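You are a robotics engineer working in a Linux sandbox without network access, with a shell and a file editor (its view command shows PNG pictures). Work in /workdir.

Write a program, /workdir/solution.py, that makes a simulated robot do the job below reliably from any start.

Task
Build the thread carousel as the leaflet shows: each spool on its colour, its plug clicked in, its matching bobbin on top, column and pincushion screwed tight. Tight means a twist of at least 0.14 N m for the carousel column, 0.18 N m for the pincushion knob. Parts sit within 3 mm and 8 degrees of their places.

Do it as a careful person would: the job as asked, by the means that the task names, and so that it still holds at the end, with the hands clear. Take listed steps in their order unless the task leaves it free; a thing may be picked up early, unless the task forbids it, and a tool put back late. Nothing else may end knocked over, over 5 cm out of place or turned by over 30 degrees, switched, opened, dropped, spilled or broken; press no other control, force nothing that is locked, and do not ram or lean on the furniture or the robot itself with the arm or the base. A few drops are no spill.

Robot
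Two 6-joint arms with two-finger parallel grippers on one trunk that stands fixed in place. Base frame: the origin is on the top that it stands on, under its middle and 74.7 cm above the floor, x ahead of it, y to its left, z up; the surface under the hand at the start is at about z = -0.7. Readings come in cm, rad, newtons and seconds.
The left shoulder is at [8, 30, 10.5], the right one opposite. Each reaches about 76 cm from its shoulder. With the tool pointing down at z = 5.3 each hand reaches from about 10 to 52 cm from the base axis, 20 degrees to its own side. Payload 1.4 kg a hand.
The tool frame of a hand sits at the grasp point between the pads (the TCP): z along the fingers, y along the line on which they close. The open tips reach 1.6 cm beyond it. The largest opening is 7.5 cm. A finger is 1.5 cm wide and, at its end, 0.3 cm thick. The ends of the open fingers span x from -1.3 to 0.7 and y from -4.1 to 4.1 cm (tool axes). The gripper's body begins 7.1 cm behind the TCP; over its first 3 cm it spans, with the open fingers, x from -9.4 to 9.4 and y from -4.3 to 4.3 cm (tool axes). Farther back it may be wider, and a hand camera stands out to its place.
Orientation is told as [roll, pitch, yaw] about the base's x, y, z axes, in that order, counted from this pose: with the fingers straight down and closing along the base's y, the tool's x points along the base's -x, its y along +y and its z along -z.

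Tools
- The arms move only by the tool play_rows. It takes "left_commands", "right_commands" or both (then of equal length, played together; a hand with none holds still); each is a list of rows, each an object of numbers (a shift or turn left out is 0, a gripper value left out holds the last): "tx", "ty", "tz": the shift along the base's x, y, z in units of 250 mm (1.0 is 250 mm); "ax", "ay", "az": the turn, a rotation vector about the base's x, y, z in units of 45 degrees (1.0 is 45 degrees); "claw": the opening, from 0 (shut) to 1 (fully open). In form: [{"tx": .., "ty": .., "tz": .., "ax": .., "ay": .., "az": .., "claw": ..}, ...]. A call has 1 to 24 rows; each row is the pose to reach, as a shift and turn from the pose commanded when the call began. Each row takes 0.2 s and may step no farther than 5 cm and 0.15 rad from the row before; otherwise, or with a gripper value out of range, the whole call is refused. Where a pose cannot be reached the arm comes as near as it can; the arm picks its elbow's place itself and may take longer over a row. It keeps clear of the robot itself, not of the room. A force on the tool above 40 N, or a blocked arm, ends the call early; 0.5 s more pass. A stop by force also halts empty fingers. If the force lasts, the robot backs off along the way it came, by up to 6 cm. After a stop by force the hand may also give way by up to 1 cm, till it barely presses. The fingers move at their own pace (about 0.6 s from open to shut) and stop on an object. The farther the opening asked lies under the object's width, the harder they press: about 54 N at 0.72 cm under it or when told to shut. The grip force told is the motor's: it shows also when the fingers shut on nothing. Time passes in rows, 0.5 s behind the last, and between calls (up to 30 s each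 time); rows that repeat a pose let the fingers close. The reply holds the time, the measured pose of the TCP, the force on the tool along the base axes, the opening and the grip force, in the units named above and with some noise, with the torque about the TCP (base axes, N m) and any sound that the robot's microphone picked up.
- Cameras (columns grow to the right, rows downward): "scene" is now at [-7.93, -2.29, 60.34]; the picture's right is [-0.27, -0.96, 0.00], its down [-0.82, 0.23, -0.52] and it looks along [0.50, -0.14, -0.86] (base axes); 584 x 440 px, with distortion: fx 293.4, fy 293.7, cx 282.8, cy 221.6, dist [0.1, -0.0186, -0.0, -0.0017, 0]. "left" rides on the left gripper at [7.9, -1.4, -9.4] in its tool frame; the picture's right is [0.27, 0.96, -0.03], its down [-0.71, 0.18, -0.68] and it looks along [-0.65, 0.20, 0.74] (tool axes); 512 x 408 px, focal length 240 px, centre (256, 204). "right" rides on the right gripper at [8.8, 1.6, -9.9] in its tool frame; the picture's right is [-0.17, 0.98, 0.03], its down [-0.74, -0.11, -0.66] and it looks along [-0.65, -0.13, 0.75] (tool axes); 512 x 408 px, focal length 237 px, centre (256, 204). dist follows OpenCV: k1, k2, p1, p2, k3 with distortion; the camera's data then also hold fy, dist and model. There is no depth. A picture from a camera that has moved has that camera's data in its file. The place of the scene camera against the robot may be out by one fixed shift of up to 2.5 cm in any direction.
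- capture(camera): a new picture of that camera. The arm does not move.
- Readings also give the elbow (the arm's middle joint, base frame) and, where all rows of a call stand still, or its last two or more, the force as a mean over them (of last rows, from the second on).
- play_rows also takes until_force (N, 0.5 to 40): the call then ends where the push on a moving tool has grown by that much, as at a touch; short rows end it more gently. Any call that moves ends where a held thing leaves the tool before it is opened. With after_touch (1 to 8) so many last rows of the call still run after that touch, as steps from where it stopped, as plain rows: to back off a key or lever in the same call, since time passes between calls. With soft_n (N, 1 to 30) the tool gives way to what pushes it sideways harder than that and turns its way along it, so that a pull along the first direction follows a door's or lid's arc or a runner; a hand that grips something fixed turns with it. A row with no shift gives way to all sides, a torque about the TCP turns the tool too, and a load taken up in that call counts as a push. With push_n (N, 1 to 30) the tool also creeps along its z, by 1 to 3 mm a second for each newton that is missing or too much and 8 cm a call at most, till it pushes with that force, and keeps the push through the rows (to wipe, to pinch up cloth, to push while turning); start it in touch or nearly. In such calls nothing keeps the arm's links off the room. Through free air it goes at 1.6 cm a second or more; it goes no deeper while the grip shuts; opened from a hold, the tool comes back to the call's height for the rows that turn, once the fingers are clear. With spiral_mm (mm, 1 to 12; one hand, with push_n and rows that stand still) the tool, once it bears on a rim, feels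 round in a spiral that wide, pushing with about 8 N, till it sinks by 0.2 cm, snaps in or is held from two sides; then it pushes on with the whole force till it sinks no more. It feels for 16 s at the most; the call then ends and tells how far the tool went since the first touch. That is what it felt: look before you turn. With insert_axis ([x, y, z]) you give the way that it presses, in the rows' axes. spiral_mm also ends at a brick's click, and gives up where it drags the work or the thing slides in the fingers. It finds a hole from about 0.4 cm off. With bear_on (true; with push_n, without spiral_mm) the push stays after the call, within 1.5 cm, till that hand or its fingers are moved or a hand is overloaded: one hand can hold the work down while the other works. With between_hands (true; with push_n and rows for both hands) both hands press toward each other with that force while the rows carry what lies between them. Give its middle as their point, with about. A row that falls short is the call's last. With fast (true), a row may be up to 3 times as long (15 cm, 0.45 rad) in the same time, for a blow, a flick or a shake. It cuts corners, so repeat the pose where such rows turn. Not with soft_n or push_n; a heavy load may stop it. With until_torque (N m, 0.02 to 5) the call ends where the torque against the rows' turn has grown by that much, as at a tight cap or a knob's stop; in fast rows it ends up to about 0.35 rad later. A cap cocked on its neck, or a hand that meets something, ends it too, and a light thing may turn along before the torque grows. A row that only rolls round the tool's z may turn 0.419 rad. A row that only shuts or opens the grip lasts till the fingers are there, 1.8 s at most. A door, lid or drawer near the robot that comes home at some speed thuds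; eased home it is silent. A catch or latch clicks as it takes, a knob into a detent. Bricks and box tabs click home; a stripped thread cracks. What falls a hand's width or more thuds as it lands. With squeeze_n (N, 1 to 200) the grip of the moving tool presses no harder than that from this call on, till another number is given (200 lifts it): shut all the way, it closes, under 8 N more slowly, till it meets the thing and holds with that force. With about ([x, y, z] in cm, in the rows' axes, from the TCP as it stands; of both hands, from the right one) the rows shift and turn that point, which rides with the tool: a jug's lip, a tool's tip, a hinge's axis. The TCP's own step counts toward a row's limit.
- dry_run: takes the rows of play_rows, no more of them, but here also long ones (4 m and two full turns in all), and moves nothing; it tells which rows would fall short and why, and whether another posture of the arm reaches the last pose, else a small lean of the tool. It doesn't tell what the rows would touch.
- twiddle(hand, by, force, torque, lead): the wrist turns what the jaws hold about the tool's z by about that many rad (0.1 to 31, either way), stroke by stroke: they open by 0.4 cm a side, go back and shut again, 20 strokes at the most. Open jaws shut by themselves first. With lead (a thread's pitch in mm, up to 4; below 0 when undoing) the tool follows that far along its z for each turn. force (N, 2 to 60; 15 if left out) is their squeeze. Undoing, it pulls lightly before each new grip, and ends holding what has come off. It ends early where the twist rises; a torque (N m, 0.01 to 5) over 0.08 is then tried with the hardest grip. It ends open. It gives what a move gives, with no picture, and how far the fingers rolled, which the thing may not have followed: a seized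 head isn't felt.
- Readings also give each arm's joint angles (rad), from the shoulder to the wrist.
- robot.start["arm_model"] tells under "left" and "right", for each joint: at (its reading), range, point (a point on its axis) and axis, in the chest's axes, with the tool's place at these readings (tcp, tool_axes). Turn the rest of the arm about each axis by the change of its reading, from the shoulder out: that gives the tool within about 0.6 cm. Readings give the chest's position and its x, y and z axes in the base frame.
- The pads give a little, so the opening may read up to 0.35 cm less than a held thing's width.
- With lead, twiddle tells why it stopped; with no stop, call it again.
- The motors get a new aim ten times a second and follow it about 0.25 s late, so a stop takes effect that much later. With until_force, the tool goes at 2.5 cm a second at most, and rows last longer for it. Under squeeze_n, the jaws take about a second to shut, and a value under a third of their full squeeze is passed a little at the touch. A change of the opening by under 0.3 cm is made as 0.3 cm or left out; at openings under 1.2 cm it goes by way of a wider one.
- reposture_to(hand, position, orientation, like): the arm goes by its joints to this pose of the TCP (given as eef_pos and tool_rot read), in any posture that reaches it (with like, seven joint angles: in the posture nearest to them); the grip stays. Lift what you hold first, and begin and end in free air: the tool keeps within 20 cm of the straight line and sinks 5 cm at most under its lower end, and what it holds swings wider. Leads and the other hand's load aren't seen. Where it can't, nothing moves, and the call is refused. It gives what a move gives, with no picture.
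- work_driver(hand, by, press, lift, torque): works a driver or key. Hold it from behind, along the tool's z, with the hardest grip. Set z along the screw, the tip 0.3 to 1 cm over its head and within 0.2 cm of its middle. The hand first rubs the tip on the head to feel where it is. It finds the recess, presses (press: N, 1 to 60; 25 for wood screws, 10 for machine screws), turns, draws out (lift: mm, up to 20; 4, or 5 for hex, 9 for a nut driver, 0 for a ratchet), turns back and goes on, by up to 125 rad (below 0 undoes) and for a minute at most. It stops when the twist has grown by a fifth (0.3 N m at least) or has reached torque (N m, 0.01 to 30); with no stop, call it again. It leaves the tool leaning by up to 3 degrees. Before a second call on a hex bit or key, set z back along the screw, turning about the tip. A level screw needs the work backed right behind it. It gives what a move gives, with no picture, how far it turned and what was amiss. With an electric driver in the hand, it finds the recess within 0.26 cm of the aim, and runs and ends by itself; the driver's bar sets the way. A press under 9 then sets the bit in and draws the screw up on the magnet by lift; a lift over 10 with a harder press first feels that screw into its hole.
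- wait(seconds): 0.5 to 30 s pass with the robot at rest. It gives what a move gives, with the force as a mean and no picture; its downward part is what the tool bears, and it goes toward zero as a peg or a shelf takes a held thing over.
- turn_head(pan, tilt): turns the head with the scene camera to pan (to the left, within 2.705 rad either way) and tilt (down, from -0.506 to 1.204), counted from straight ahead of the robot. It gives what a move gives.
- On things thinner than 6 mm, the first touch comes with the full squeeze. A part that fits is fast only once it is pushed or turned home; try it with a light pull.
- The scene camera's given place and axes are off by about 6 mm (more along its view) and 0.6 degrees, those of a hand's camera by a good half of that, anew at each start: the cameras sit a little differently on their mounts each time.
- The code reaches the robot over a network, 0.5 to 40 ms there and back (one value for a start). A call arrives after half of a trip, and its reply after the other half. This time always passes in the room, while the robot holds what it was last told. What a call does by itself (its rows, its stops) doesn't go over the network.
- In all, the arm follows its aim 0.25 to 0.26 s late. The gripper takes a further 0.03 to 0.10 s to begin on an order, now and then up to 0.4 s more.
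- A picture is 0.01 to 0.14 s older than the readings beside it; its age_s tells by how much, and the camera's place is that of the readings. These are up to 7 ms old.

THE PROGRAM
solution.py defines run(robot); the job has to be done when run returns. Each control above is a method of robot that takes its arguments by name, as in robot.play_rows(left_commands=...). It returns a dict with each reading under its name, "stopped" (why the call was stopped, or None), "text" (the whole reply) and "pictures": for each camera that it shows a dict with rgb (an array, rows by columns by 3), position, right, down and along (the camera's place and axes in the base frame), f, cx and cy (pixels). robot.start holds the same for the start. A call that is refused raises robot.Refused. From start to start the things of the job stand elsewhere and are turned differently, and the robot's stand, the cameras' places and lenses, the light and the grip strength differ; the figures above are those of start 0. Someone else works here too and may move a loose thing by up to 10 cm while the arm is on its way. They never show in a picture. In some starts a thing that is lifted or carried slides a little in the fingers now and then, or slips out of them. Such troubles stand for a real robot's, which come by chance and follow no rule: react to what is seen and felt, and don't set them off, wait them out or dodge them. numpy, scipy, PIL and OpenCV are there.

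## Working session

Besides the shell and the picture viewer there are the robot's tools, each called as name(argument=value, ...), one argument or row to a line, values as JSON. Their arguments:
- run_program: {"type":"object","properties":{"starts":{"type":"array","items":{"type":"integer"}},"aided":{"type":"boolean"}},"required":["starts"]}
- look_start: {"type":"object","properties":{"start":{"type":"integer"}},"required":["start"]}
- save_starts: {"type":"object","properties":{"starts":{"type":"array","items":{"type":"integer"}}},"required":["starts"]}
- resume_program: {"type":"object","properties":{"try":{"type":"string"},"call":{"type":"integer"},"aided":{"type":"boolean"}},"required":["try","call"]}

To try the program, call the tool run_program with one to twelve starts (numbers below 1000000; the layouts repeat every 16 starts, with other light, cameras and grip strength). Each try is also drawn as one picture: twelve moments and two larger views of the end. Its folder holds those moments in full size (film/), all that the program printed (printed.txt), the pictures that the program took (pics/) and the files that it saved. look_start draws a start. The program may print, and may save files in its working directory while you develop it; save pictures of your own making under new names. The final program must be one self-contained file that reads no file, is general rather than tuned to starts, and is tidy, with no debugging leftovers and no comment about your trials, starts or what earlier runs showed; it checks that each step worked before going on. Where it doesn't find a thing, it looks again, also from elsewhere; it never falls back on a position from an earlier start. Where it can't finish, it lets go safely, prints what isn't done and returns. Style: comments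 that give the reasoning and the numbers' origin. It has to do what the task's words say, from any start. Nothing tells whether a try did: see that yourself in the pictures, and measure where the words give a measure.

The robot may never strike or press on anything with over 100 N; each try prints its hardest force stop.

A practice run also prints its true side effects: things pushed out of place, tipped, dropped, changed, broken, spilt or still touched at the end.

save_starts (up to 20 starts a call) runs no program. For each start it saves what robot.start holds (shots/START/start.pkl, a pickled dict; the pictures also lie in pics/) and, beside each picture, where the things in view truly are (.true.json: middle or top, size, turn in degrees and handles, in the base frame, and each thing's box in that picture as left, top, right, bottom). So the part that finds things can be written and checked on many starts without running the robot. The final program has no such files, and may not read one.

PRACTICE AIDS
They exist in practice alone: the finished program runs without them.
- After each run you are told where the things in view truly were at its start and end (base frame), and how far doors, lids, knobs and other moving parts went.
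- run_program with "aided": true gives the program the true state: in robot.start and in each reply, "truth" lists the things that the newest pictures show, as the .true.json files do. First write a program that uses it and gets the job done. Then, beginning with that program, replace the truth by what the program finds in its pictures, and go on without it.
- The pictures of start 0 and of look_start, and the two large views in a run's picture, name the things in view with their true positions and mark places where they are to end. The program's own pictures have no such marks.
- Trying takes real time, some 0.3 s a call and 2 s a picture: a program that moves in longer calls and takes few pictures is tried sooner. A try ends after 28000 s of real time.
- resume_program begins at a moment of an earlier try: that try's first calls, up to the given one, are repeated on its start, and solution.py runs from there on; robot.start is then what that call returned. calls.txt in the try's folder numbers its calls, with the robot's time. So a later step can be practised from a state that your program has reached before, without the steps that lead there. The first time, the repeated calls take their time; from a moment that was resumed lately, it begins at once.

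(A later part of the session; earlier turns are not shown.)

```bash
cd /workdir && cat src/80_hand.py src/70_plan.py
```

```text
# ---------------------------------------------------------------- seeking, taking and putting down

def look_over(rig, spot, distance, avoid=None, slant=0.0):
    """A picture of a spot from above, by the nearer hand that can take one."""
    for arm, more in itertools.product(sorted(rig.arms, key=lambda arm: norm(arm.foot - spot)), (0, 6, 13)):
        arm.other.park()
        view = arm.look_at(spot, distance + more, avoid, slant)
        if view:
            return view
    raise NoWay('neither camera can look there')


def look_about(rig, spot, distance):
    """Three pictures of a spot: from above and from two sides."""
    views = [look_over(rig, spot, distance)]
    for _ in range(2):
        views.append(look_over(rig, spot, distance, unit(spot - views[-1].pose.p), slant=0.5))
    return views


def look_closely(rig, thing):
    """Sees from close above how a thing lies. A plug's ends differ by 2 mm only, so it is looked at until they are told apart."""
    view, lead = look_over(rig, thing.pose.p, 19), 0
    rig.bench.follow(thing, view, afresh=True)
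    if rig.bench.overlap(thing, thing.pose) > 0.5:  # it can't be lying so, but it may lean on what is there
        thing.leave()
        rig.bench.find_perched(thing, look_about(rig, thing.last.p, 21), thing.last.p, 3)
        if not thing.pose:
            raise Setback(f'the {thing} is not where it seemed to be')
    for looks_left in (3, 2, 1, 0) if thing.kind == 'plug' else ():
        ways = [thing.refit([view], thing.pose.turned(angle * EZ, thing.pose.p)) for angle in (0, np.pi)]
        lead += np.subtract(*(score - ends_misfit(view, pose) for score, pose in ways))
        note('ends' if lead > .25 else 'ENDS', lead)
        thing.pose, lead = ways[int(lead < 0)][1], abs(lead)
        if lead > 0.25 or not looks_left:  # one clear picture gives 0.4
            break
        view = look_over(rig, thing.pose.p, 18, unit(thing.pose.p - view.pose.p))


def seek(rig, thing, views=()):
    """Looks for a missing thing, each time where it is likeliest: near its last place, and where no picture shows the mat."""
    bench, spots, views = rig.bench, rig.mat_spots(), list(views)
    last = thing.last
    odds = 0.002 + 1 / (1 + (norm(spots - last.p) / 11) ** 5) if last else np.ones(len(spots))
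    perches = {1: last, 4: bench.base.pose, 12: bench.base.pose} if last and thing.kind in PINCH else {}
    near = np.exp(-(norm(spots[:, None] - spots) / 8) ** 2)
    for view in views:
        odds[bench.covered(spots, view)] *= 0.15
    for k in range(20):
        best = (near @ odds).argmax()
        odds *= 1 - 0.5 * near[best]  # also if the spot can't be seen
        rays = sorted((spots[best] - view.pose.p for view in views), key=norm)
        try:
            views.append(look_over(rig, spots[best], 36 if thing is bench.base else 29, unit(rays[0]) if rays else None))
            odds[bench.covered(spots, views[-1])] *= 0.15
            bench.review(views[-1])
            bench.find_all(views[-1:], [thing])
            if thing.pose and thing.kind in PINCH and (last or not thing.paint):
                look_closely(rig, thing)  # the edge of a shadow can pass for a pale thing, but not from near by
        except Setback:
            thing.pose, thing.last = None, last
        if perches.get(k) and not thing.pose:  # it may have fallen onto something
            with contextlib.suppress(Setback):
                bench.find_perched(thing, look_about(rig, perches[k].p, 27), perches[k].p, 12)
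        if thing.pose:
            note('SEEK', thing, k + 1, thing.pose.p, thing.pose.axis, thing.last and thing.last.p)
            return views
    if thing is not bench.base:
        thing.last = None  # the next search favours no place
    raise Setback(f'the {thing} is not to be found')


def take_stock(rig, things, views=()):
    """Seeks those of the things that are missing: what isn't known can't be kept clear of. Gives all the pictures."""
    for thing in things:
        if not thing.pose:
            with contextlib.suppress(Setback):
                views = seek(rig, thing, views)
    return views


def hover(arm, pose, heights, gap=None):
    """Travels to above a pose, at the first of the heights that is in reach and free. The other arm makes way first."""
    postures = arm.postures([pose.shifted(height * EZ) for height in heights])
    able = arm.margin(postures) > 0.03
    if not able.any():
        raise NoWay(f'the {arm.side} arm does not reach there')
    posture = postures[able][np.minimum(arm.clearance(postures[able], arm.rig.obstacles(), gap), 0.8).argmax()]
    arm.rig.attempt = (arm, posture)
    arm.other.park()
    arm.travel(posture, gap)


def look_round(arm):
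    """A picture before the hand goes down, to see that the things round it still stand where the plan has them."""
    view = arm.look()
    for thing in arm.rig.bench.review(view):
        raise Setback(f'the {thing} has been moved')
    return view


def pick(grasp):
    arm, thing, bench = grasp.arm, grasp.thing, grasp.arm.rig.bench
    hover(arm, grasp.hand(thing.pose), (6, 4, 3), grasp.grip.gap)
    for lift in (2.2, 0):
        bench.follow(thing, look_round(arm) if lift else arm.look())
        if not arm.can_do(arm.line(grasp.hand(thing.pose), 0.8)):
            raise NoWay(f'the {arm.side} arm is in its own way at the {thing}')
        arm.settle(grasp.hand(thing.pose).shifted(lift * EZ))
    note('at grasp', (arm.pose.inv @ thing.pose).p - grasp.grip.p)
    arm.fingers(0, 200)
    note('gap', arm.gap, arm.value('gripper_force'))
    thing.leave()
    if arm.gap < 0.3 * PINCH[thing.kind][2]:
        arm.fingers(grasp.grip.gap)
        raise Setback(f'the fingers missed the {thing}')
    # The pads centre it and square it; along them it stays as it was.
    grip = arm.pose.inv @ thing.last
    axis = unit(grip.axis * [1, 0, 1] + grasp.grip.axis * EY)
    arm.held, arm.planned = thing, grasp.grip
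    arm.grip = Pose((grip.p[0], grasp.grip.p[1], grip.p[2]), swing(grasp.grip.axis, axis) @ grasp.grip.R)
    arm.glide(arm.pose.shifted(3 * EZ))


def see_grip(arm, view):
    """Measures how the thing lies in the fingers. One picture can't tell how far off it is, so that is kept."""
    hand, shape, view = view.pose @ arm.camera.inv, arm.held.shape, view.past(arm.rig.bench.solids())
    was, axes = hand @ arm.grip, hand.R @ swing(EZ, unit((arm.grip.p - arm.camera.p) * [1, 0, 1]))
    if view.share(shape, was) < 0.3:
        return
    slid = view.search(shape, [was.turned(angle * DEG * axes[:, 1], hand(0.9 * EZ)) for angle in range(-24, 25, 6)],
                       np.outer(np.arange(-1.2, 1.21, 0.06), axes[:, 0]))[0][1]
    kept, slid = (fit([view], shape, pose, [0.08, 0.05, 0, 0.05, 0.1, 0.05], axes=axes, reaches=(4, 3, 2, 1.5, 1.5))
                  for pose in (was, slid))
    pose = slid if view.scores(shape, slid)[0] > max(view.scores(shape, kept)[0] + 0.12, 0.5) else kept
    note('SLID' if pose is slid or norm(pose.p - was.p) > .12 else 'grip', arm.held, view.scores(shape, kept)[0], view.scores(shape, slid)[0], (pose.p - was.p) @ hand.R, turn_of(swing(was.axis, pose.axis)) @ hand.R / DEG, arm.gap)
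    arm.grip = hand.inv @ Pose(pose.p, swing(was.axis, pose.axis) @ was.R)


def let_go(arm):
    arm.held = None
    arm.fingers(arm.planned.gap)
    arm.glide(arm.pose.shifted(3 * EZ), 0.8)


def put_down(grasp, pose):
    arm, thing = grasp.arm, grasp.thing
    hand = grasp.hand(pose)
    hover(arm, hand, (3,))
    see_grip(arm, look_round(arm))
    hand = grounded(thing, hand @ arm.grip) @ arm.grip.inv
    arm.settle(hand.shifted(0.3 * EZ))
    arm.sink(hand.shifted(-0.2 * EZ))
    thing.pose, tipped = pose, abs(pose.axis[2] - thing.last.axis[2]) > 0.1
    let_go(arm)
    if tipped:
        thing.leave()


def set_aside(arm):
    """Puts what a hand holds back on the mat, lying as it lay."""
    thing, solids = arm.held, arm.rig.obstacles()
    ways = [(grasp, pose) for pose in stopovers(arm.rig, thing, thing.last, [arm], solids)
            for grasp in grasps(arm, thing, pose, [arm.planned], 3, solids).values()]
    if not ways:
        raise NoWay(f'there is no place to put the {thing} down')
    put_down(*min(ways, key=lambda way: way[0].cost))


def recover(rig):
    """After a setback: draws the hands up out of the work and empties them."""
    for arm in rig.arms:
        if arm.held and arm.held.seat:  # it stays on its post: a plug would pull its spool off
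            arm.held = None
        if not arm.held and arm.value('gripper_force') > 3:
            arm.fingers(arm.gap + 1.6)
        if arm.clearance(arm.posture[None], rig.obstacles(), load=arm.load())[0] < 2:
            arm.draw_up(3.5)
    if not rig.bench.base.pose:
        seek(rig, rig.bench.base)
    for arm in rig.arms:
        if arm.held:
            set_aside(arm)


# ---------------------------------------------------------------- choosing grips

# Where the pads pinch each kind (cm over its foot), how far back from the fingertips, and the opening to come with.
PINCH = {'column': (6.6, 0.8, 4.8), 'spool': (3.3, 0.8, 5.0), 'plug': (1.9, 0.45, 3.2), 'bobbin': (0.65, 0.4, 3.6),
         'thimble': (1.15, 0.55, 3.4), 'dish': (0.85, 0.5, 7.4), 'knob': (2.5, 0.7, 5.9)}
LEANS = [*range(-150, 151, 10), -65, -55]


def upright(pose):
    return abs(pose.axis[2]) > 0.9


def square(pose, across):
    """A round thing's pose, spun about its own axis until its y points as near a direction as it can."""
    x = unit(np.cross(across, pose.axis))
    return Pose(pose.p, np.array([x, np.cross(pose.axis, x), pose.axis]).T)


def grounded(thing, pose):
    """A pose raised or lowered until the thing just touches the mat."""
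    radii, heights = thing.shape.profile.T
    return Pose((*pose.p[:2], (radii * norm(pose.axis[:2]) - heights * pose.axis[2]).max()), pose.R)


class Grip(Pose):
    """A thing's pose in tool axes, with the opening to come with."""

    def __init__(self, pose, gap):
        super().__init__(pose.p, pose.R)
        self.gap = gap


def grip_of(thing, lean, height=None, low=False):
    """The grip in which the fingers close across a thing's axis and lean against that axis.

    At lean 0 the hand comes from the thing's top; below 0 its camera's side sinks toward the thing's foot.
    With low, as for all flat things, the axis runs through the fingertips' lower corner.
    """
    usual, back, gap = PINCH[thing.kind]
    flat = thing.shape.height < 1.5
    if flat and abs(lean) > 120:  # it is upside down
        return Grip(grip_of(thing, lean - 180 * np.sign(lean)) @ Pose(R=DOWN), gap)
    aside = 0.15 + np.clip(lean / 60, -0.38, 0.38) * (low or flat)
    return Grip((Pose(thing.shape.at(height or usual), turn(lean * DEG * EY) @ DOWN) @ Pose((aside, 0, back - TIP))).inv, gap)


def rough_grips(thing):
    """Shallow, narrow grips of a lying thing, to fetch it out of a corner.

    The column is taken anywhere along it, the short things from any side; the pads may turn those as they close.
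    """
    shape, frame, grips = thing.shape, square(thing.pose, np.cross(EZ, thing.pose.axis)), []
    usual, back, _ = PINCH[thing.kind]
    heights, step = ((2.4, 4.6, usual, 8.3), 180) if thing.kind == 'column' else ([usual], 10)
    yaws = np.arctan2(frame.axis[1], frame.axis[0]) / DEG + np.arange(0, 360, step)
    for height, yaw, bank, lean in itertools.product(heights, yaws, range(-16, 17, 8), range(-40, 41, 10)):
        pinch = Pose(frame(shape.at(height)), Rotation.from_euler('ZXY', (yaw, bank, lean), degrees=True).as_matrix() @ DOWN)
        grip = (pinch @ Pose((0.15 + lean / 130, 0, back - 0.15 - abs(bank) / 200 - TIP))).inv @ frame
        grips.append(Grip(grip, round(0.65 + np.interp(grip.axis[1] ** 2, (0, 1), (2 * shape.radius, shape.height)), 1)))
    return sorted(grips, key=lambda grip: grip.gap)


class Grasp:
    """One arm's way to hold a thing at some place; across is the direction of the thing's y there."""

    def __init__(self, arm, thing, grip, across, cost):
        self.arm, self.thing, self.grip, self.across, self.cost = arm, thing, grip, across, cost

    def hand(self, pose):
        return square(pose, self.across) @ self.grip.inv


def hand_costs(arm, hands, gap, lift, spot, solids, watched=True):
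    """How awkward each pose of a hand is that works at a spot and comes straight down by lift; inf if it won't do."""
    low, high = arm.postures(hands), arm.postures([hand.shifted(lift * EZ) for hand in hands])
    margin, rise = np.minimum(arm.margin(low), arm.margin(high)), np.array([hand.axis[2] for hand in hands])
    able = np.nonzero((margin > 0.06) & (norm(low - high) < 1.5) & (rise < -0.2))[0]
    costs = np.full(len(hands), np.inf)
    if len(able):
        under = [solid for solid in solids if solid.distance(np.r_[spot[:2], solid.pose.p[2]]) < 0]
        around = [solid for solid in solids if solid not in under]
        around += [Solid(limb.pose, *limb.half + 1.5) for limb in arm.other.limbs(arm.other.rest)]  # the robot's own margin
        free = np.minimum(arm.clearance(low[able], around, gap), arm.clearance(high[able], around, gap))
        balls = arm.shape(gap).balls
        points = np.array([hands[k](balls[:, :3]) for k in able])
        over = np.min([solid.distance(points) for solid in under], 0) - balls[:, 3]
        free = np.minimum(free, over[:, balls[:, 2] < -3].min(1) - 0.2)  # the tips are meant to come near what is under
        # The hand's camera should see the spot, and from above: a level view can't tell how far off things are.
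        eyes = np.array([hands[k](arm.camera.p) for k in able])
        level = np.maximum([0.45 + hands[k].R[2] @ arm.camera.axis for k in able], 0)
        blind = 2 * hiddenness(spot, eyes, around) + 6 * level ** 2
        failed = sum(np.exp(-(norm(high[able] - posture) / 0.4) ** 2) for who, posture in arm.rig.failures if who is arm)
        stretched = 4 * np.maximum(0.65 - high[able, 2], 0)  # near a straight elbow, friction reads as a great force
        cost = (0.6 / np.clip(free, 0.1, 3) + 0.1 / np.minimum(margin[able], 0.5) + 0.1 * low[able, 5] ** 2 + stretched
                + 0.7 * (1 + rise[able]) + 0.03 * max(norm(spot - arm.foot) - 42, 0) + watched * (blind + 0.4 * failed ** 2))
        costs[able] = np.where((free > 0.2) & (over.min(1) > 0.04), cost, np.inf)
    return costs


def grasps(arm, thing, pose, grips, lift, solids):
    """For each of the grips that will do, the best grasp of a thing at a pose."""
    if upright(pose):
        directions = heading(np.arange(24) * 15 * DEG)
        grips = [grip for grip in grips if grip.axis[2] * pose.axis[2] < -0.2]
    else:
        directions = np.outer([1, -1], unit(np.cross(EZ, pose.axis)))
    frames, found = [square(pose, across) for across in directions], {}
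    for gap, group in itertools.groupby(grips, lambda grip: grip.gap):
        group = list(group)
        hands = [frame @ back for back in (grip.inv for grip in group) for frame in frames]
        costs = hand_costs(arm, hands, gap, lift, pose.p, solids).reshape(len(group), -1) + 2 * min(abs(group[0].axis[1]), 0.6)
        found.update({grip: Grasp(arm, thing, grip, directions[row.argmin()], row.min())
                      for grip, row in zip(group, costs) if row.min() < np.inf})
    return found


def best_pair(picks, places):
    """Cost, pick and place of the best way to carry in one grip, from each arm's grasps at both ends."""
    pairs = [(pick[grip].cost + place[grip].cost, pick[grip], place[grip])
             for pick, place in zip(picks, places) for grip in pick if grip in place]
    return min(pairs, key=lambda pair: pair[0], default=(np.inf, None, None))


def stopovers(rig, thing, start, takers, solids):
    """Poses like a given one on free parts of the mat, within easy reach of the arms that are to take it from there."""
    spots = rig.mat_spots()
    spots = spots[(rig.stand.inv(spots)[:, 0] > 11) & (np.abs(rig.stand.inv(spots)[:, 1]) < 42)]
    size = max(thing.shape.radius, thing.shape.height / 2 * (not upright(start)))
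    room = np.min([solid.distance(spots + 0.5 * EZ) for solid in solids[1:]], 0) - size
    poses = []
    for arm in takers:
        far = np.maximum(norm(spots - arm.other.foot) - 42, 0) * (norm(start.p - arm.foot) > 50)
        worth = np.minimum(room, 7) - 0.2 * np.abs(norm(spots - arm.foot) - 29) - 0.3 * far - 0.05 * norm(spots - start.p)
        worth[room < 2.5] = -np.inf
        for _ in range(7):
            spot = spots[worth.argmax()]
            if worth.max() > -np.inf:
                worth[norm(spots - spot) < 7] = -np.inf
                pose = grounded(thing, Pose(spot, start.R))
                poses += [pose.turned(yaw * DEG * EZ, spot) for yaw in range(0, 1 if abs(pose.axis[2]) > 0.99 else 360, 20)]
    return poses


def next_carry(rig, thing, goal=None, lift=0):
    """The next carry on a thing's way to a goal: the pick, the place, and the stopover (None if it goes straight).

    A stopover on the mat hands it to the other arm, or turns it so that one grip can then stand it up.
    Without a goal, it just gets the thing out of the way.
    """
    solids, start = rig.obstacles([thing]), thing.pose
    grips = [grip_of(thing, lean) for lean in LEANS if upright(start) or abs(lean) >= 20]

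    def at(pose, choices=(grips, grips), lift=3):
        return [grasps(arm, thing, pose, choice, lift, solids) if pose else {} for arm, choice in zip(rig.arms, choices)]

    picks, places = at(start), at(goal, lift=lift)
    best = (*best_pair(picks, places), None)
    if best[0] > (2.6 if upright(start) else 3.4):  # else two carries can't be the easier way
        if not upright(start) and all(grasp.cost > 2 for pick in picks for grasp in pick.values()):
            for pick, rough in zip(picks, at(start, [rough_grips(thing)] * 2)):
                pick.update({grasp.grip: grasp for grasp in sorted(rough.values(), key=lambda grasp: grasp.cost)[:12]})
        able = [arm for arm, pick in zip(rig.arms, picks) if pick]
        poses = stopovers(rig, thing, start, able and ([arm for arm, place in zip(rig.arms, places) if place] or able), solids)
        if goal and start.axis[2] < 0.9 and thing.kind not in ('plug', 'column'):
            # It has fallen over. So near the mat a hand can turn it by 70 degrees or so; the rest of the way it tips by itself.
            hinge = unit(np.cross(start.axis, EZ) + 1e-3 * EY)
            for angle in {min(np.arccos(max(start.axis[2], -1)), most * DEG) for most in (80, 68)}:
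                poses += stopovers(rig, thing, start.turned(angle * hinge, start.p), able, solids)
        for pose in poses:
            onward = min(best_pair(at(pose, places), places)[0], 20 - 15 * pose.axis[2])  # a second stopover may help
            if onward + 1.2 < best[0]:
                cost, pick, place = best_pair(picks, at(pose, picks))
                best = min(best, (0.7 * cost + onward + 0.5, pick, place, pose), key=lambda way: way[0])
    note('plan', thing, best[0], *(best[1] and (best[1].arm.side, best[1].cost, best[2].cost, np.arctan2(best[1].grip.axis[0], -best[1].grip.axis[2]) / DEG, best[1].grip.axis[1]) or ()), best[3] and best[3].p)
    return best[1] and best[1:]


def make_room(rig, thing):
    """A carry that takes a loose part away from beside a thing that no hand can get at."""
    near = [other for other in rig.bench.things if other.kind in PINCH and other.pose and not other.seat and other is not thing]
    for other in sorted(near, key=lambda other: norm(other.pose.p - thing.pose.p) - other.pose.p[2])[:2]:
        carry = norm(other.pose.p - thing.pose.p) < 9 and next_carry(rig, other)
        if carry:
            return carry
    raise NoWay(f'neither hand can carry the {thing}')
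```

```bash
cd /workdir && cat src/60_bench.py
```

```text
# ---------------------------------------------------------------- finding the things

# Ranges of hue (degrees) and saturation against the grey mat, with room for the light's cast.
PAINTS = {'red': (-25, 17, 0.35, 9), 'yellow': (43, 70, 0.45, 9), 'green': (90, 165, 0.2, 9), 'blue': (-165, -105, 0.25, 9),
          'purple': (-85, -30, 0.25, 9), 'wood': (27, 50, 0.2, 0.62), 'brown': (8, 36, 0.18, 0.9)}
CREAM = np.array([2.33, 0.33, -1.67], np.float32)  # lightness plus twice the warmth: a plug has 6 % more red than blue
THREADS = ('red', 'yellow', 'green', 'blue')
# Each kind's shape, and the ways it can rest on the mat, the usual one first: degrees from upright, height of its middle.
KINDS = {'base': (BASE, {0: 0}), 'block': (BLOCK, {90: 1.0}), 'column': (COLUMN, {91: 1.53, 0: 5.125}),
         'dish': (DISH, {0: 0.7, 90: 2.89, 180: 0.7}), 'knob': (KNOB, {0: 2.475, 62: 2.2, 90: 2.1, 180: 2.475}),
         'spool': (SPOOL, {0: 2.25, 90: 1.65}), 'bobbin': (BOBBIN, {0: 0.585, 90: 1.03}), 'plug': (PLUG, {96: 0.85}),
         'thimble': (THIMBLE, {0: 1.0, 98: 0.85})}


def painted(colours, paint):
    low, high, least, most = PAINTS[paint]
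    hue, saturation = np.angle(colours, True), np.abs(colours)
    return (hue > low) & (hue < high) & (saturation > least) & (saturation < most)


def ends_misfit(view, pose):
    """How far a plug's two ends in a picture are from the widths that its stem and its pin show there (cm, up to 0.3)."""
    steps = np.arange(-0.6, 0.61, 0.02)
    across, misfit = np.outer(steps, unit(np.cross(pose.axis, pose.p - view.pose.p))), 0
    for end, width in ((-1, 0.65), (1, 0.45)):
        cuts = view.project(pose(np.outer(end * np.linspace(0.9, 1.45, 7), EZ))[:, None] + across)
        edge = norm(np.gradient(sample(view.image, cuts, cv2.INTER_CUBIC).mean(0), axis=0)) ** 6 + 1e-12
        left, right = (np.average(steps[side], weights=edge[side]) for side in (steps < -0.14, steps > 0.14))
        misfit += min(abs(right - left - width), 0.15)
    return misfit


class Thing:
    def __init__(self, kind, paint=None):
        self.kind, self.paint = kind, paint
        self.shape, self.tilts = KINDS[kind]
        self.drawn = self.shape  # what is matched to pictures: for the base, all that is fitted on it too
        self.pose, self.last = None, None  # where it rests; while it is held or lost, where it rested last
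        self.seat = None  # its pose on the base, once it is fitted
        self.setbacks = 0

    def __str__(self):
        return f'{self.paint} {self.kind}' if self.kind in ('spool', 'bobbin') else self.kind

    def leave(self):
        self.pose, self.last = None, self.pose or self.last

    def coloured(self, colours):
        """Which colours may be its own. A knob that has fallen may show just its wooden underside."""
        return painted(colours, self.paint) | painted(colours, 'brown') & (self.kind == 'knob' and self.setbacks > 0)

    def as_usual(self, pose):
        return abs(pose.axis[2] - np.cos(next(iter(self.tilts)) * DEG)) < 0.05

    def resting(self, tilt, count):
        """The ways it can rest over the origin at a tilt, in so many directions if that shows."""
        R = turn(tilt * DEG * EY)
        poses = [Pose(self.tilts[tilt] * EZ, R)]
        if self.kind == 'block':  # it may also stand on its narrow side
            poses.append(Pose(BLOCK.half[1] * EZ, R @ turn(90 * DEG * EZ)))
        yaws = np.linspace(0, 2 * np.pi, count if tilt or self.kind == 'base' else 1, endpoint=False)
        return [pose.turned(yaw * EZ, pose.p) for pose in poses for yaw in yaws]

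    def likeness(self, view, pose):
        score = view.scores(self.drawn, pose)[0]
        if self.kind == 'dish' and pose.axis[2] < -0.9:  # upside down, its wall doesn't show
            return score - 0.6 * max(view.scores(DISH_WALL, Pose(pose.p))[0], 0)
        if self.kind == 'knob' and pose.axis[2] > 0.9:  # from above it is round either way up, but its wood lacks the blue
            _, green, blue = sample(view.image, view.project(pose(KNOB.at(4.3) + lattice(1, 0.5)))).mean(0)
            return score / 2 if green > 1.15 * blue else score
        if self.kind != 'plug':
            return score
        # A plug's edges are faint, but all along it is lighter and warmer than the mat on both sides.
        stations = np.linspace(-1.5, 1.5, 11)
        axis = pose(np.outer(stations, EZ))
        out = np.outer(PLUG.radius_at(stations) + 0.3, unit(np.cross(pose.axis, pose.p - view.pose.p)))
        middle, *sides = (np.log(sample(view.image, view.project(axis + k * out)) + 6) @ CREAM for k in (0, 1, -1))
        return 0.7 * score + 0.45 * np.mean(np.tanh((middle - np.max(sides, 0)) / 0.08) * view.shows(axis))

    def refit(self, views, pose, reaches=(3, 2, 1.5, 1.5)):
        """Slides and turns a resting pose onto the views' edges; gives its score over the views that show it."""
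        views = [view for view in views if view.share(self.drawn, pose) > 0.6 * self.shape.least_seen]
        if not views:
            return 0, pose
        pose = fit(views, self.drawn, pose, [1, 1, 0, 0, 0, 0.3], reaches=reaches)
        scores = np.array([self.likeness(view, pose) for view in views])
        # Near views count most. One that doesn't show the thing counts less, as something may be in its way.
        weights = [(view.share(self.drawn, pose) / view.grain(pose.p)) ** 2 + 1e-9 for view in views] * np.exp(2 * scores)
        odds = 1 if self.as_usual(pose) else 0.9 if self.setbacks else 0.8
        return odds * np.average(scores, weights=weights), pose

    def match(self, view, views, pixel, tilts=None):
        """The resting pose near a pixel's ray that fits best, with its score."""
        size = max(self.shape.height, 2 * self.shape.radius)
        results = []
        for tilt in tilts or self.tilts:
            poses = [pose.shifted(view.on_plane(pixel, pose.p[2]) * [1, 1, 0]) for pose in self.resting(tilt, 30)]
            grain = view.grain(poses[0].p)
            step = max(size / 22, 1.2 * grain)
            blur = min(int(0.7 * step / grain), 5)
            for _, pose in view.search(self.drawn, poses, lattice(0.45 * size, step), blur)[:3]:
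                score, pose = self.refit([view], pose, (2 + 2 * blur, 2 + blur, 2))
                turns = {'base': (72, 144, 216, 288), 'plug': (180,), 'column': (180,)}.get(self.kind, ())
                results += [(score, pose)] + [self.refit([view], pose.turned(a * DEG * EZ, pose.p)) for a in turns]
        results = [self.refit(views, pose) for _, pose in sorted(results, key=lambda result: -result[0])[:3]]
        return max(results, key=lambda result: result[0])


class Bench:
    """What lies where on the mat."""

    def __init__(self, rig):
        self.rig = rig
        self.things = [Thing('base', 'wood'), Thing('block', 'brown'), Thing('column', 'wood'), Thing('dish', 'yellow'),
                       Thing('knob', 'purple'), *(Thing(kind, paint) for kind in ('spool', 'bobbin') for paint in THREADS),
                       *(Thing('plug') for _ in THREADS), Thing('thimble')]
        self.base = self.things[0]

    def all(self, kind):
        return [thing for thing in self.things if thing.kind == kind]

    @property
    def fitted(self):
        return [thing for thing in self.things if thing.seat]

    def solids(self, but=()):
        return [solid for thing in self.things if thing.pose and thing not in but for solid in thing.shape.solids(thing.pose)]

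    def room_at(self, point):
        return min((solid.distance(point) for solid in self.solids()), default=FAR)

    def overlap(self, thing, pose):
        """How deep a thing at a pose would reach into the mat or the other things."""
        skin = pose(thing.shape.skin)
        return -min(skin[:, 2].min(), *(solid.distance(skin).min() for solid in self.solids([thing])), FAR)

    def unknown(self, view):
        """The pixels that look at the mat, and that no known thing accounts for."""
        if view.open_mat is None:
            places = view.on_plane(np.indices(view.sight.shape[::-1]).T.astype(float), 1.5)
            view.open_mat = view.shows(places) & self.rig.on_mat(places) & (norm(places - view.pose.p) < 60)
            view.open_mat &= ~view.patch(self.rig.stand(self.rig.leaflet(CARD)), 4)  # it shows the same things
            view.colour = view.colours(view.open_mat if view.open_mat.any() else view.sight >= 0)
        mask = view.open_mat.copy()
        for solid in self.solids():
            mask &= ~view.patch(solid.corners(), int(0.2 / view.grain(solid.pose.p)) + 2)
        return mask

    def covered(self, spots, view):
        """Which spots of the mat a picture shows from near enough, with room round each for a small thing."""
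        around = spots[:, None] + lattice(1.8, 1.8) + EZ
        shown = view.past(self.solids()).shows(around.reshape(-1, 3)).reshape(len(spots), -1)
        return shown.all(1) & (norm(spots - view.pose.p) < 42)

    def blobs(self, view, thing):
        """Patches of a thing's paint that nothing accounts for: sharpness of the view there, area (cm2), view and pixel."""
        mask = (self.unknown(view) & thing.coloured(view.colour)).astype(np.uint8)
        mask = cv2.morphologyEx(cv2.morphologyEx(mask, cv2.MORPH_OPEN, np.ones((2, 2))), cv2.MORPH_CLOSE, np.ones((7, 7)))
        _, _, stats, middles = cv2.connectedComponentsWithStats(mask)
        grains = [view.grain(view.on_plane(middle, 1)) for middle in middles]
        return [(1 / grain, count * grain ** 2, view, middle)
                for grain, count, middle in zip(grains, stats[:, cv2.CC_STAT_AREA], middles)][1:]

    def spots(self, views):
        """Light or dark spots of about a centimetre that nothing accounts for, as view and pixel.

        Those come first that show in every picture of their place: a glint on the robot is elsewhere in the next one.
        """
        spots, maps, worth = [], [], []
        for view in views:
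            gy, gx = np.gradient(cv2.GaussianBlur(np.log(view.image + 6) @ CREAM, (0, 0), 3))
            (gxy, gxx), gyy = np.gradient(gx), np.gradient(gy, axis=0)
            bend = np.abs(gxx + gyy) / 2 - np.hypot((gxx - gyy) / 2, gxy)  # the lesser curvature: lines have none
            near, unknown = cv2.dilate(bend, np.ones((13, 13))), self.unknown(view)
            peaks = (bend == near) & (bend > 0.001) & unknown & (np.abs(view.colour) < 0.25)
            spots += [(view, pixel) for pixel in np.argwhere(peaks)[:, ::-1].astype(float)]
            worth += list(0.4 * np.log(np.minimum(bend[peaks], 0.006)))
            maps.append(np.where(unknown, np.log(np.clip(near / 0.001, 0.3, 6)), 0))
        if not spots:
            return []
        places = np.array([view.on_plane(pixel, 1) for view, pixel in spots])
        votes = np.array([sample(votes, view.project(places), cv2.INTER_NEAREST) for view, votes in zip(views, maps)])
        worth = worth + votes.sum(0) / ((votes != 0).sum(0) + 1)
        likely = self.rig.may_lie(places, 1)
        return [spots[k] for k in np.argsort(-worth) if likely[k]]

    def find(self, thing, views):
        """Looks for a painted thing in some pictures, among what no other thing accounts for."""
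        face = 1.6 * thing.shape.radius * max(thing.shape.height, 1.6 * thing.shape.radius)
        blobs = [blob for view in views for blob in self.blobs(view, thing) if blob[1] > 0.2 * face]
        best = (0.45, None)
        for _, _, view, pixel in sorted(blobs, key=lambda b: -b[0] * min(b[1] / face, 1.5 * face / b[1]))[:4]:
            best = max(best, thing.match(view, views, pixel), key=lambda result: result[0])
            if best[0] > 0.7:
                break
        note('painted', thing, best[0])
        thing.pose = best[1]

    def find_pale(self, things, views):
        """Looks for white plugs or the steel thimble, which have no colour to go by."""
        def missing():
            return {thing.kind: thing for thing in things if not thing.pose}

        def accept(least):
            for score, pose, kind in sorted(found, key=lambda result: -result[0]):
                if score > least and kind in missing() and self.rig.may_lie(pose.p, 1) and self.room_at(pose.p) > 0.3:
                    note('pale', kind, score, len(tried))
                    missing()[kind].pose = pose

        tried, found = [], []
        for view, pixel in self.spots(views):
            place = view.on_plane(pixel, 1)
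            if not missing() or len(tried) > 10 + 4 * len(views):
                break
            if self.room_at(place) > 0.8 and not any(norm(place - other) < 1.8 and by is view for other, by in tried):
                tried.append((place, view))
                found += [(*thing.match(view, views, pixel), kind) for kind, thing in missing().items()]
                accept(0.65)
        accept(0.44)  # the edge of a shadow scores up to about this much

    def find_perched(self, thing, views, spot, reach):
        """Looks round a spot for a thing that rests on something else, at any slant. The first picture gives the line
        that it is on, the others its height."""
        self.unknown(views[0])
        shape, first = thing.shape, views[0].past(self.solids([self.base]))
        first.sight[first.sight < FAR] = 0
        step = max(shape.height / 22, shape.radius / 11, 0.15)
        blur = int(0.7 * step / first.grain(spot))
        tilts = np.arange(6 if thing.kind in ('spool', 'bobbin') else 11) * 18 * DEG  # these two have no top and bottom
        poses = [Pose((*spot[:2], 3), turn(yaw * EZ) @ turn(tilt * EY)) for tilt in tilts
                 for yaw in np.linspace(0, 2 * np.pi, int(30 * np.sin(tilt)) + 1, endpoint=False)]
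        best = (0.5, None)
        for _, pose in first.search(shape, poses, lattice(reach, step), blur)[:16]:
            ray = pose.p - first.pose.p
            shifts = np.outer(np.arange(-2.5, 5, step / 2), ray / ray[2])
            pose = pose.shifted(shifts[sum(view.scores(shape, pose, shifts, blur) for view in views).argmax()])
            pose = fit(views, shape, pose, [1, 1, 1, 0.3, 0.3, 0.3], reaches=(8, 6, 4, 3, 2, 1.5, 1.5))
            score = np.mean([view.scores(shape, pose)[0] for view in views])
            note('perch', score, pose.p, pose.axis, self.room_at(pose.p))
            if score > best[0] and self.room_at(pose.p) > 0.3 and self.overlap(thing, pose) < 0.8:
                if not thing.paint or thing.coloured(first.colour[first.patch(pose(shape.skin), 0)]).mean() > 0.2:
                    best = (score, pose)
        note('PERCHED', thing, best[0], best[1] and np.r_[best[1].p, best[1].axis])
        thing.pose = best[1]

    def find_all(self, views, things):
        for thing in things:
            if thing.paint:
                self.find(thing, views)
        for thing in self.fitted:
            thing.pose = self.base.pose and self.base.pose @ thing.seat
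        if not all(thing.paint for thing in things):
            self.find_pale([thing for thing in things if not thing.paint], views)

    def follow(self, thing, view, afresh=False):
        """Corrects a loose thing's pose from a close picture; afresh, it may also lie quite differently."""
        view = view.past(self.solids([thing]))
        if not afresh and view.share(thing.shape, thing.pose) < 0.4:  # it is hidden, so the fingers will have to tell
            return
        if not view.anchored:  # then the hand's place is the less certain one
            guess = view.search(thing.shape, [thing.pose], lattice(1.8, 0.08, *view.pose.R.T[:2]), blur=1)[0][1]
            seen = fit([view], thing.shape, guess, [0.5, 0.5, 0.5, 0, 0, 0], reaches=(5, 3, 2, 1.5, 1.5))
            note('unanchored', view.scores(thing.shape, seen)[0], seen.p - thing.pose.p)
            if view.scores(thing.shape, seen)[0] > 0.45:
                view.pose = view.pose.shifted(thing.pose.p - seen.p)
                view.arm.is_at(view.pose @ view.arm.camera.inv)
        guesses = [thing.pose, view.search(thing.shape, [thing.pose], lattice(1.0, 0.07))[0][1]]
        score, pose = max((thing.refit([view], pose) for pose in guesses), key=lambda result: result[0])
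        if afresh:
            score, pose = max((score, pose), thing.match(view, [view], view.project(thing.pose.p)), key=lambda result: result[0])
        score = max(score, view.scores(thing.shape, pose)[0])  # in the hand's shadow, edges tell more than lightness
        note('follow', thing, score, pose.p - thing.pose.p, pose.angle_to(thing.pose) / DEG, view.anchored)
        if score < (0.36 if thing.paint or afresh else 0.26):  # the bare mat scores up to 0.2
            thing.leave()
            raise Setback(f'the {thing} is not where it was')
        thing.pose = pose

    def review(self, view):
        """Looks anew for the loose things that a picture should show in their places and doesn't. Gives these things."""
        moved = []
        for thing in self.things[1:] if view.anchored else ():
            if thing.pose and not thing.seat and norm(thing.pose.p - view.pose.p) < 36 and view.share(thing.shape, thing.pose) > 0.9:
                clear = view.past_load().past(self.solids([thing])).share(thing.shape, thing.pose) > 0.9
                if clear and view.scores(thing.shape, thing.pose, lattice(0.6, 0.1)).max() < 0.2:
                    thing.leave()
                    self.find_all([view], [thing])
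                    note('REVIEW', thing, thing.pose and thing.pose.p - thing.last.p)
                    if thing.pose and norm(thing.pose.p - thing.last.p) > 11:  # things are moved by up to 10 cm
                        thing.pose = None
                    moved.append(thing)
        return moved

    def seat(self, thing, seat):
        """Notes a thing's pose on the base, or with None that it isn't on it."""
        thing.seat, thing.pose = seat, seat and self.base.pose @ seat
        self.base.drawn = Assembly([(BASE, Pose())] + [(other.shape, other.seat) for other in self.fitted])

    def follow_carousel(self, view):
        """Corrects the carousel's pose, and the hand's against it, from a close picture."""
        base = self.base
        if view.share(base.drawn, base.pose) < base.drawn.least_seen:
            return
        guess = view.search(base.drawn, [base.pose], lattice(0.8, 0.08))[0][1]
        loose = [1, 1, 0.04, 0.003, 0.003, 0.1] if view.anchored else [1, 1, 0.3, 0.01, 0.01, 0.1]
        seen = fit([view.past_load()], base.drawn, guess, loose, reaches=(5, 3, 2, 1.5, 1.5))
        score = view.past_load().scores(base.drawn, seen)[0]
        note('carousel', score, seen.p - base.pose.p, turn_of(seen.R @ base.pose.R.T) / DEG, view.anchored)
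        if score < 0.4:
            for thing in [base] + self.fitted:
                thing.leave()
            raise Setback('the carousel is not where it was')
        if view.anchored:
            base.pose = Pose(seen.p * [1, 1, 0], swing(seen.axis, EZ) @ seen.R)
        view.pose = base.pose @ seen.inv @ view.pose
        view.arm.is_at(view.pose @ view.arm.camera.inv)
        for thing in self.fitted:
            thing.pose = base.pose @ thing.seat

    def sighted(self, thing, seat, view, play, rise):
        """Where a fitted thing is in a picture, within some play and rise of a seat: score (None if hidden) and pose."""
        own = [(thing.shape, seat)]
        shape = Assembly([(other.shape, other.seat) for other in self.fitted if other is not thing] + own, own)
        view = view.past_load()
        if view.shows(view.trace(shape, self.base.pose)[0]).sum() < 0.3 * len(view.trace(thing.shape, self.base.pose @ seat)[0]):
            return None, self.base.pose @ seat
        guess = view.search(shape, [self.base.pose], np.outer(np.arange(0, rise + 0.01, 0.05), EZ))[0][1]
        pose = fit([view], shape, guess, [play, play, min(rise, 0.1), 0, 0, 0])
        note('sighted', thing, view.scores(shape, pose)[0], pose.p - self.base.pose.p)
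        return view.scores(shape, pose)[0], pose @ seat

    def disc_paints(self, views):
        """The colours of the four discs round the spools' pins."""
        votes = np.zeros((4, 4))
        for view, (k, post) in itertools.product(views, enumerate(POSTS[1:])):
            self.unknown(view)
            points = self.base.pose(ring(post, 1.4, 0.3)[0])
            u, v = np.round(view.project(points[view.shows(points)])).astype(int).T
            votes[k] += [np.abs(view.colour[v, u]) @ painted(view.colour[v, u], paint) for paint in THREADS]
        return [THREADS[k] for k in max(itertools.permutations(range(4)), key=lambda order: votes[range(4), order].sum())]
```

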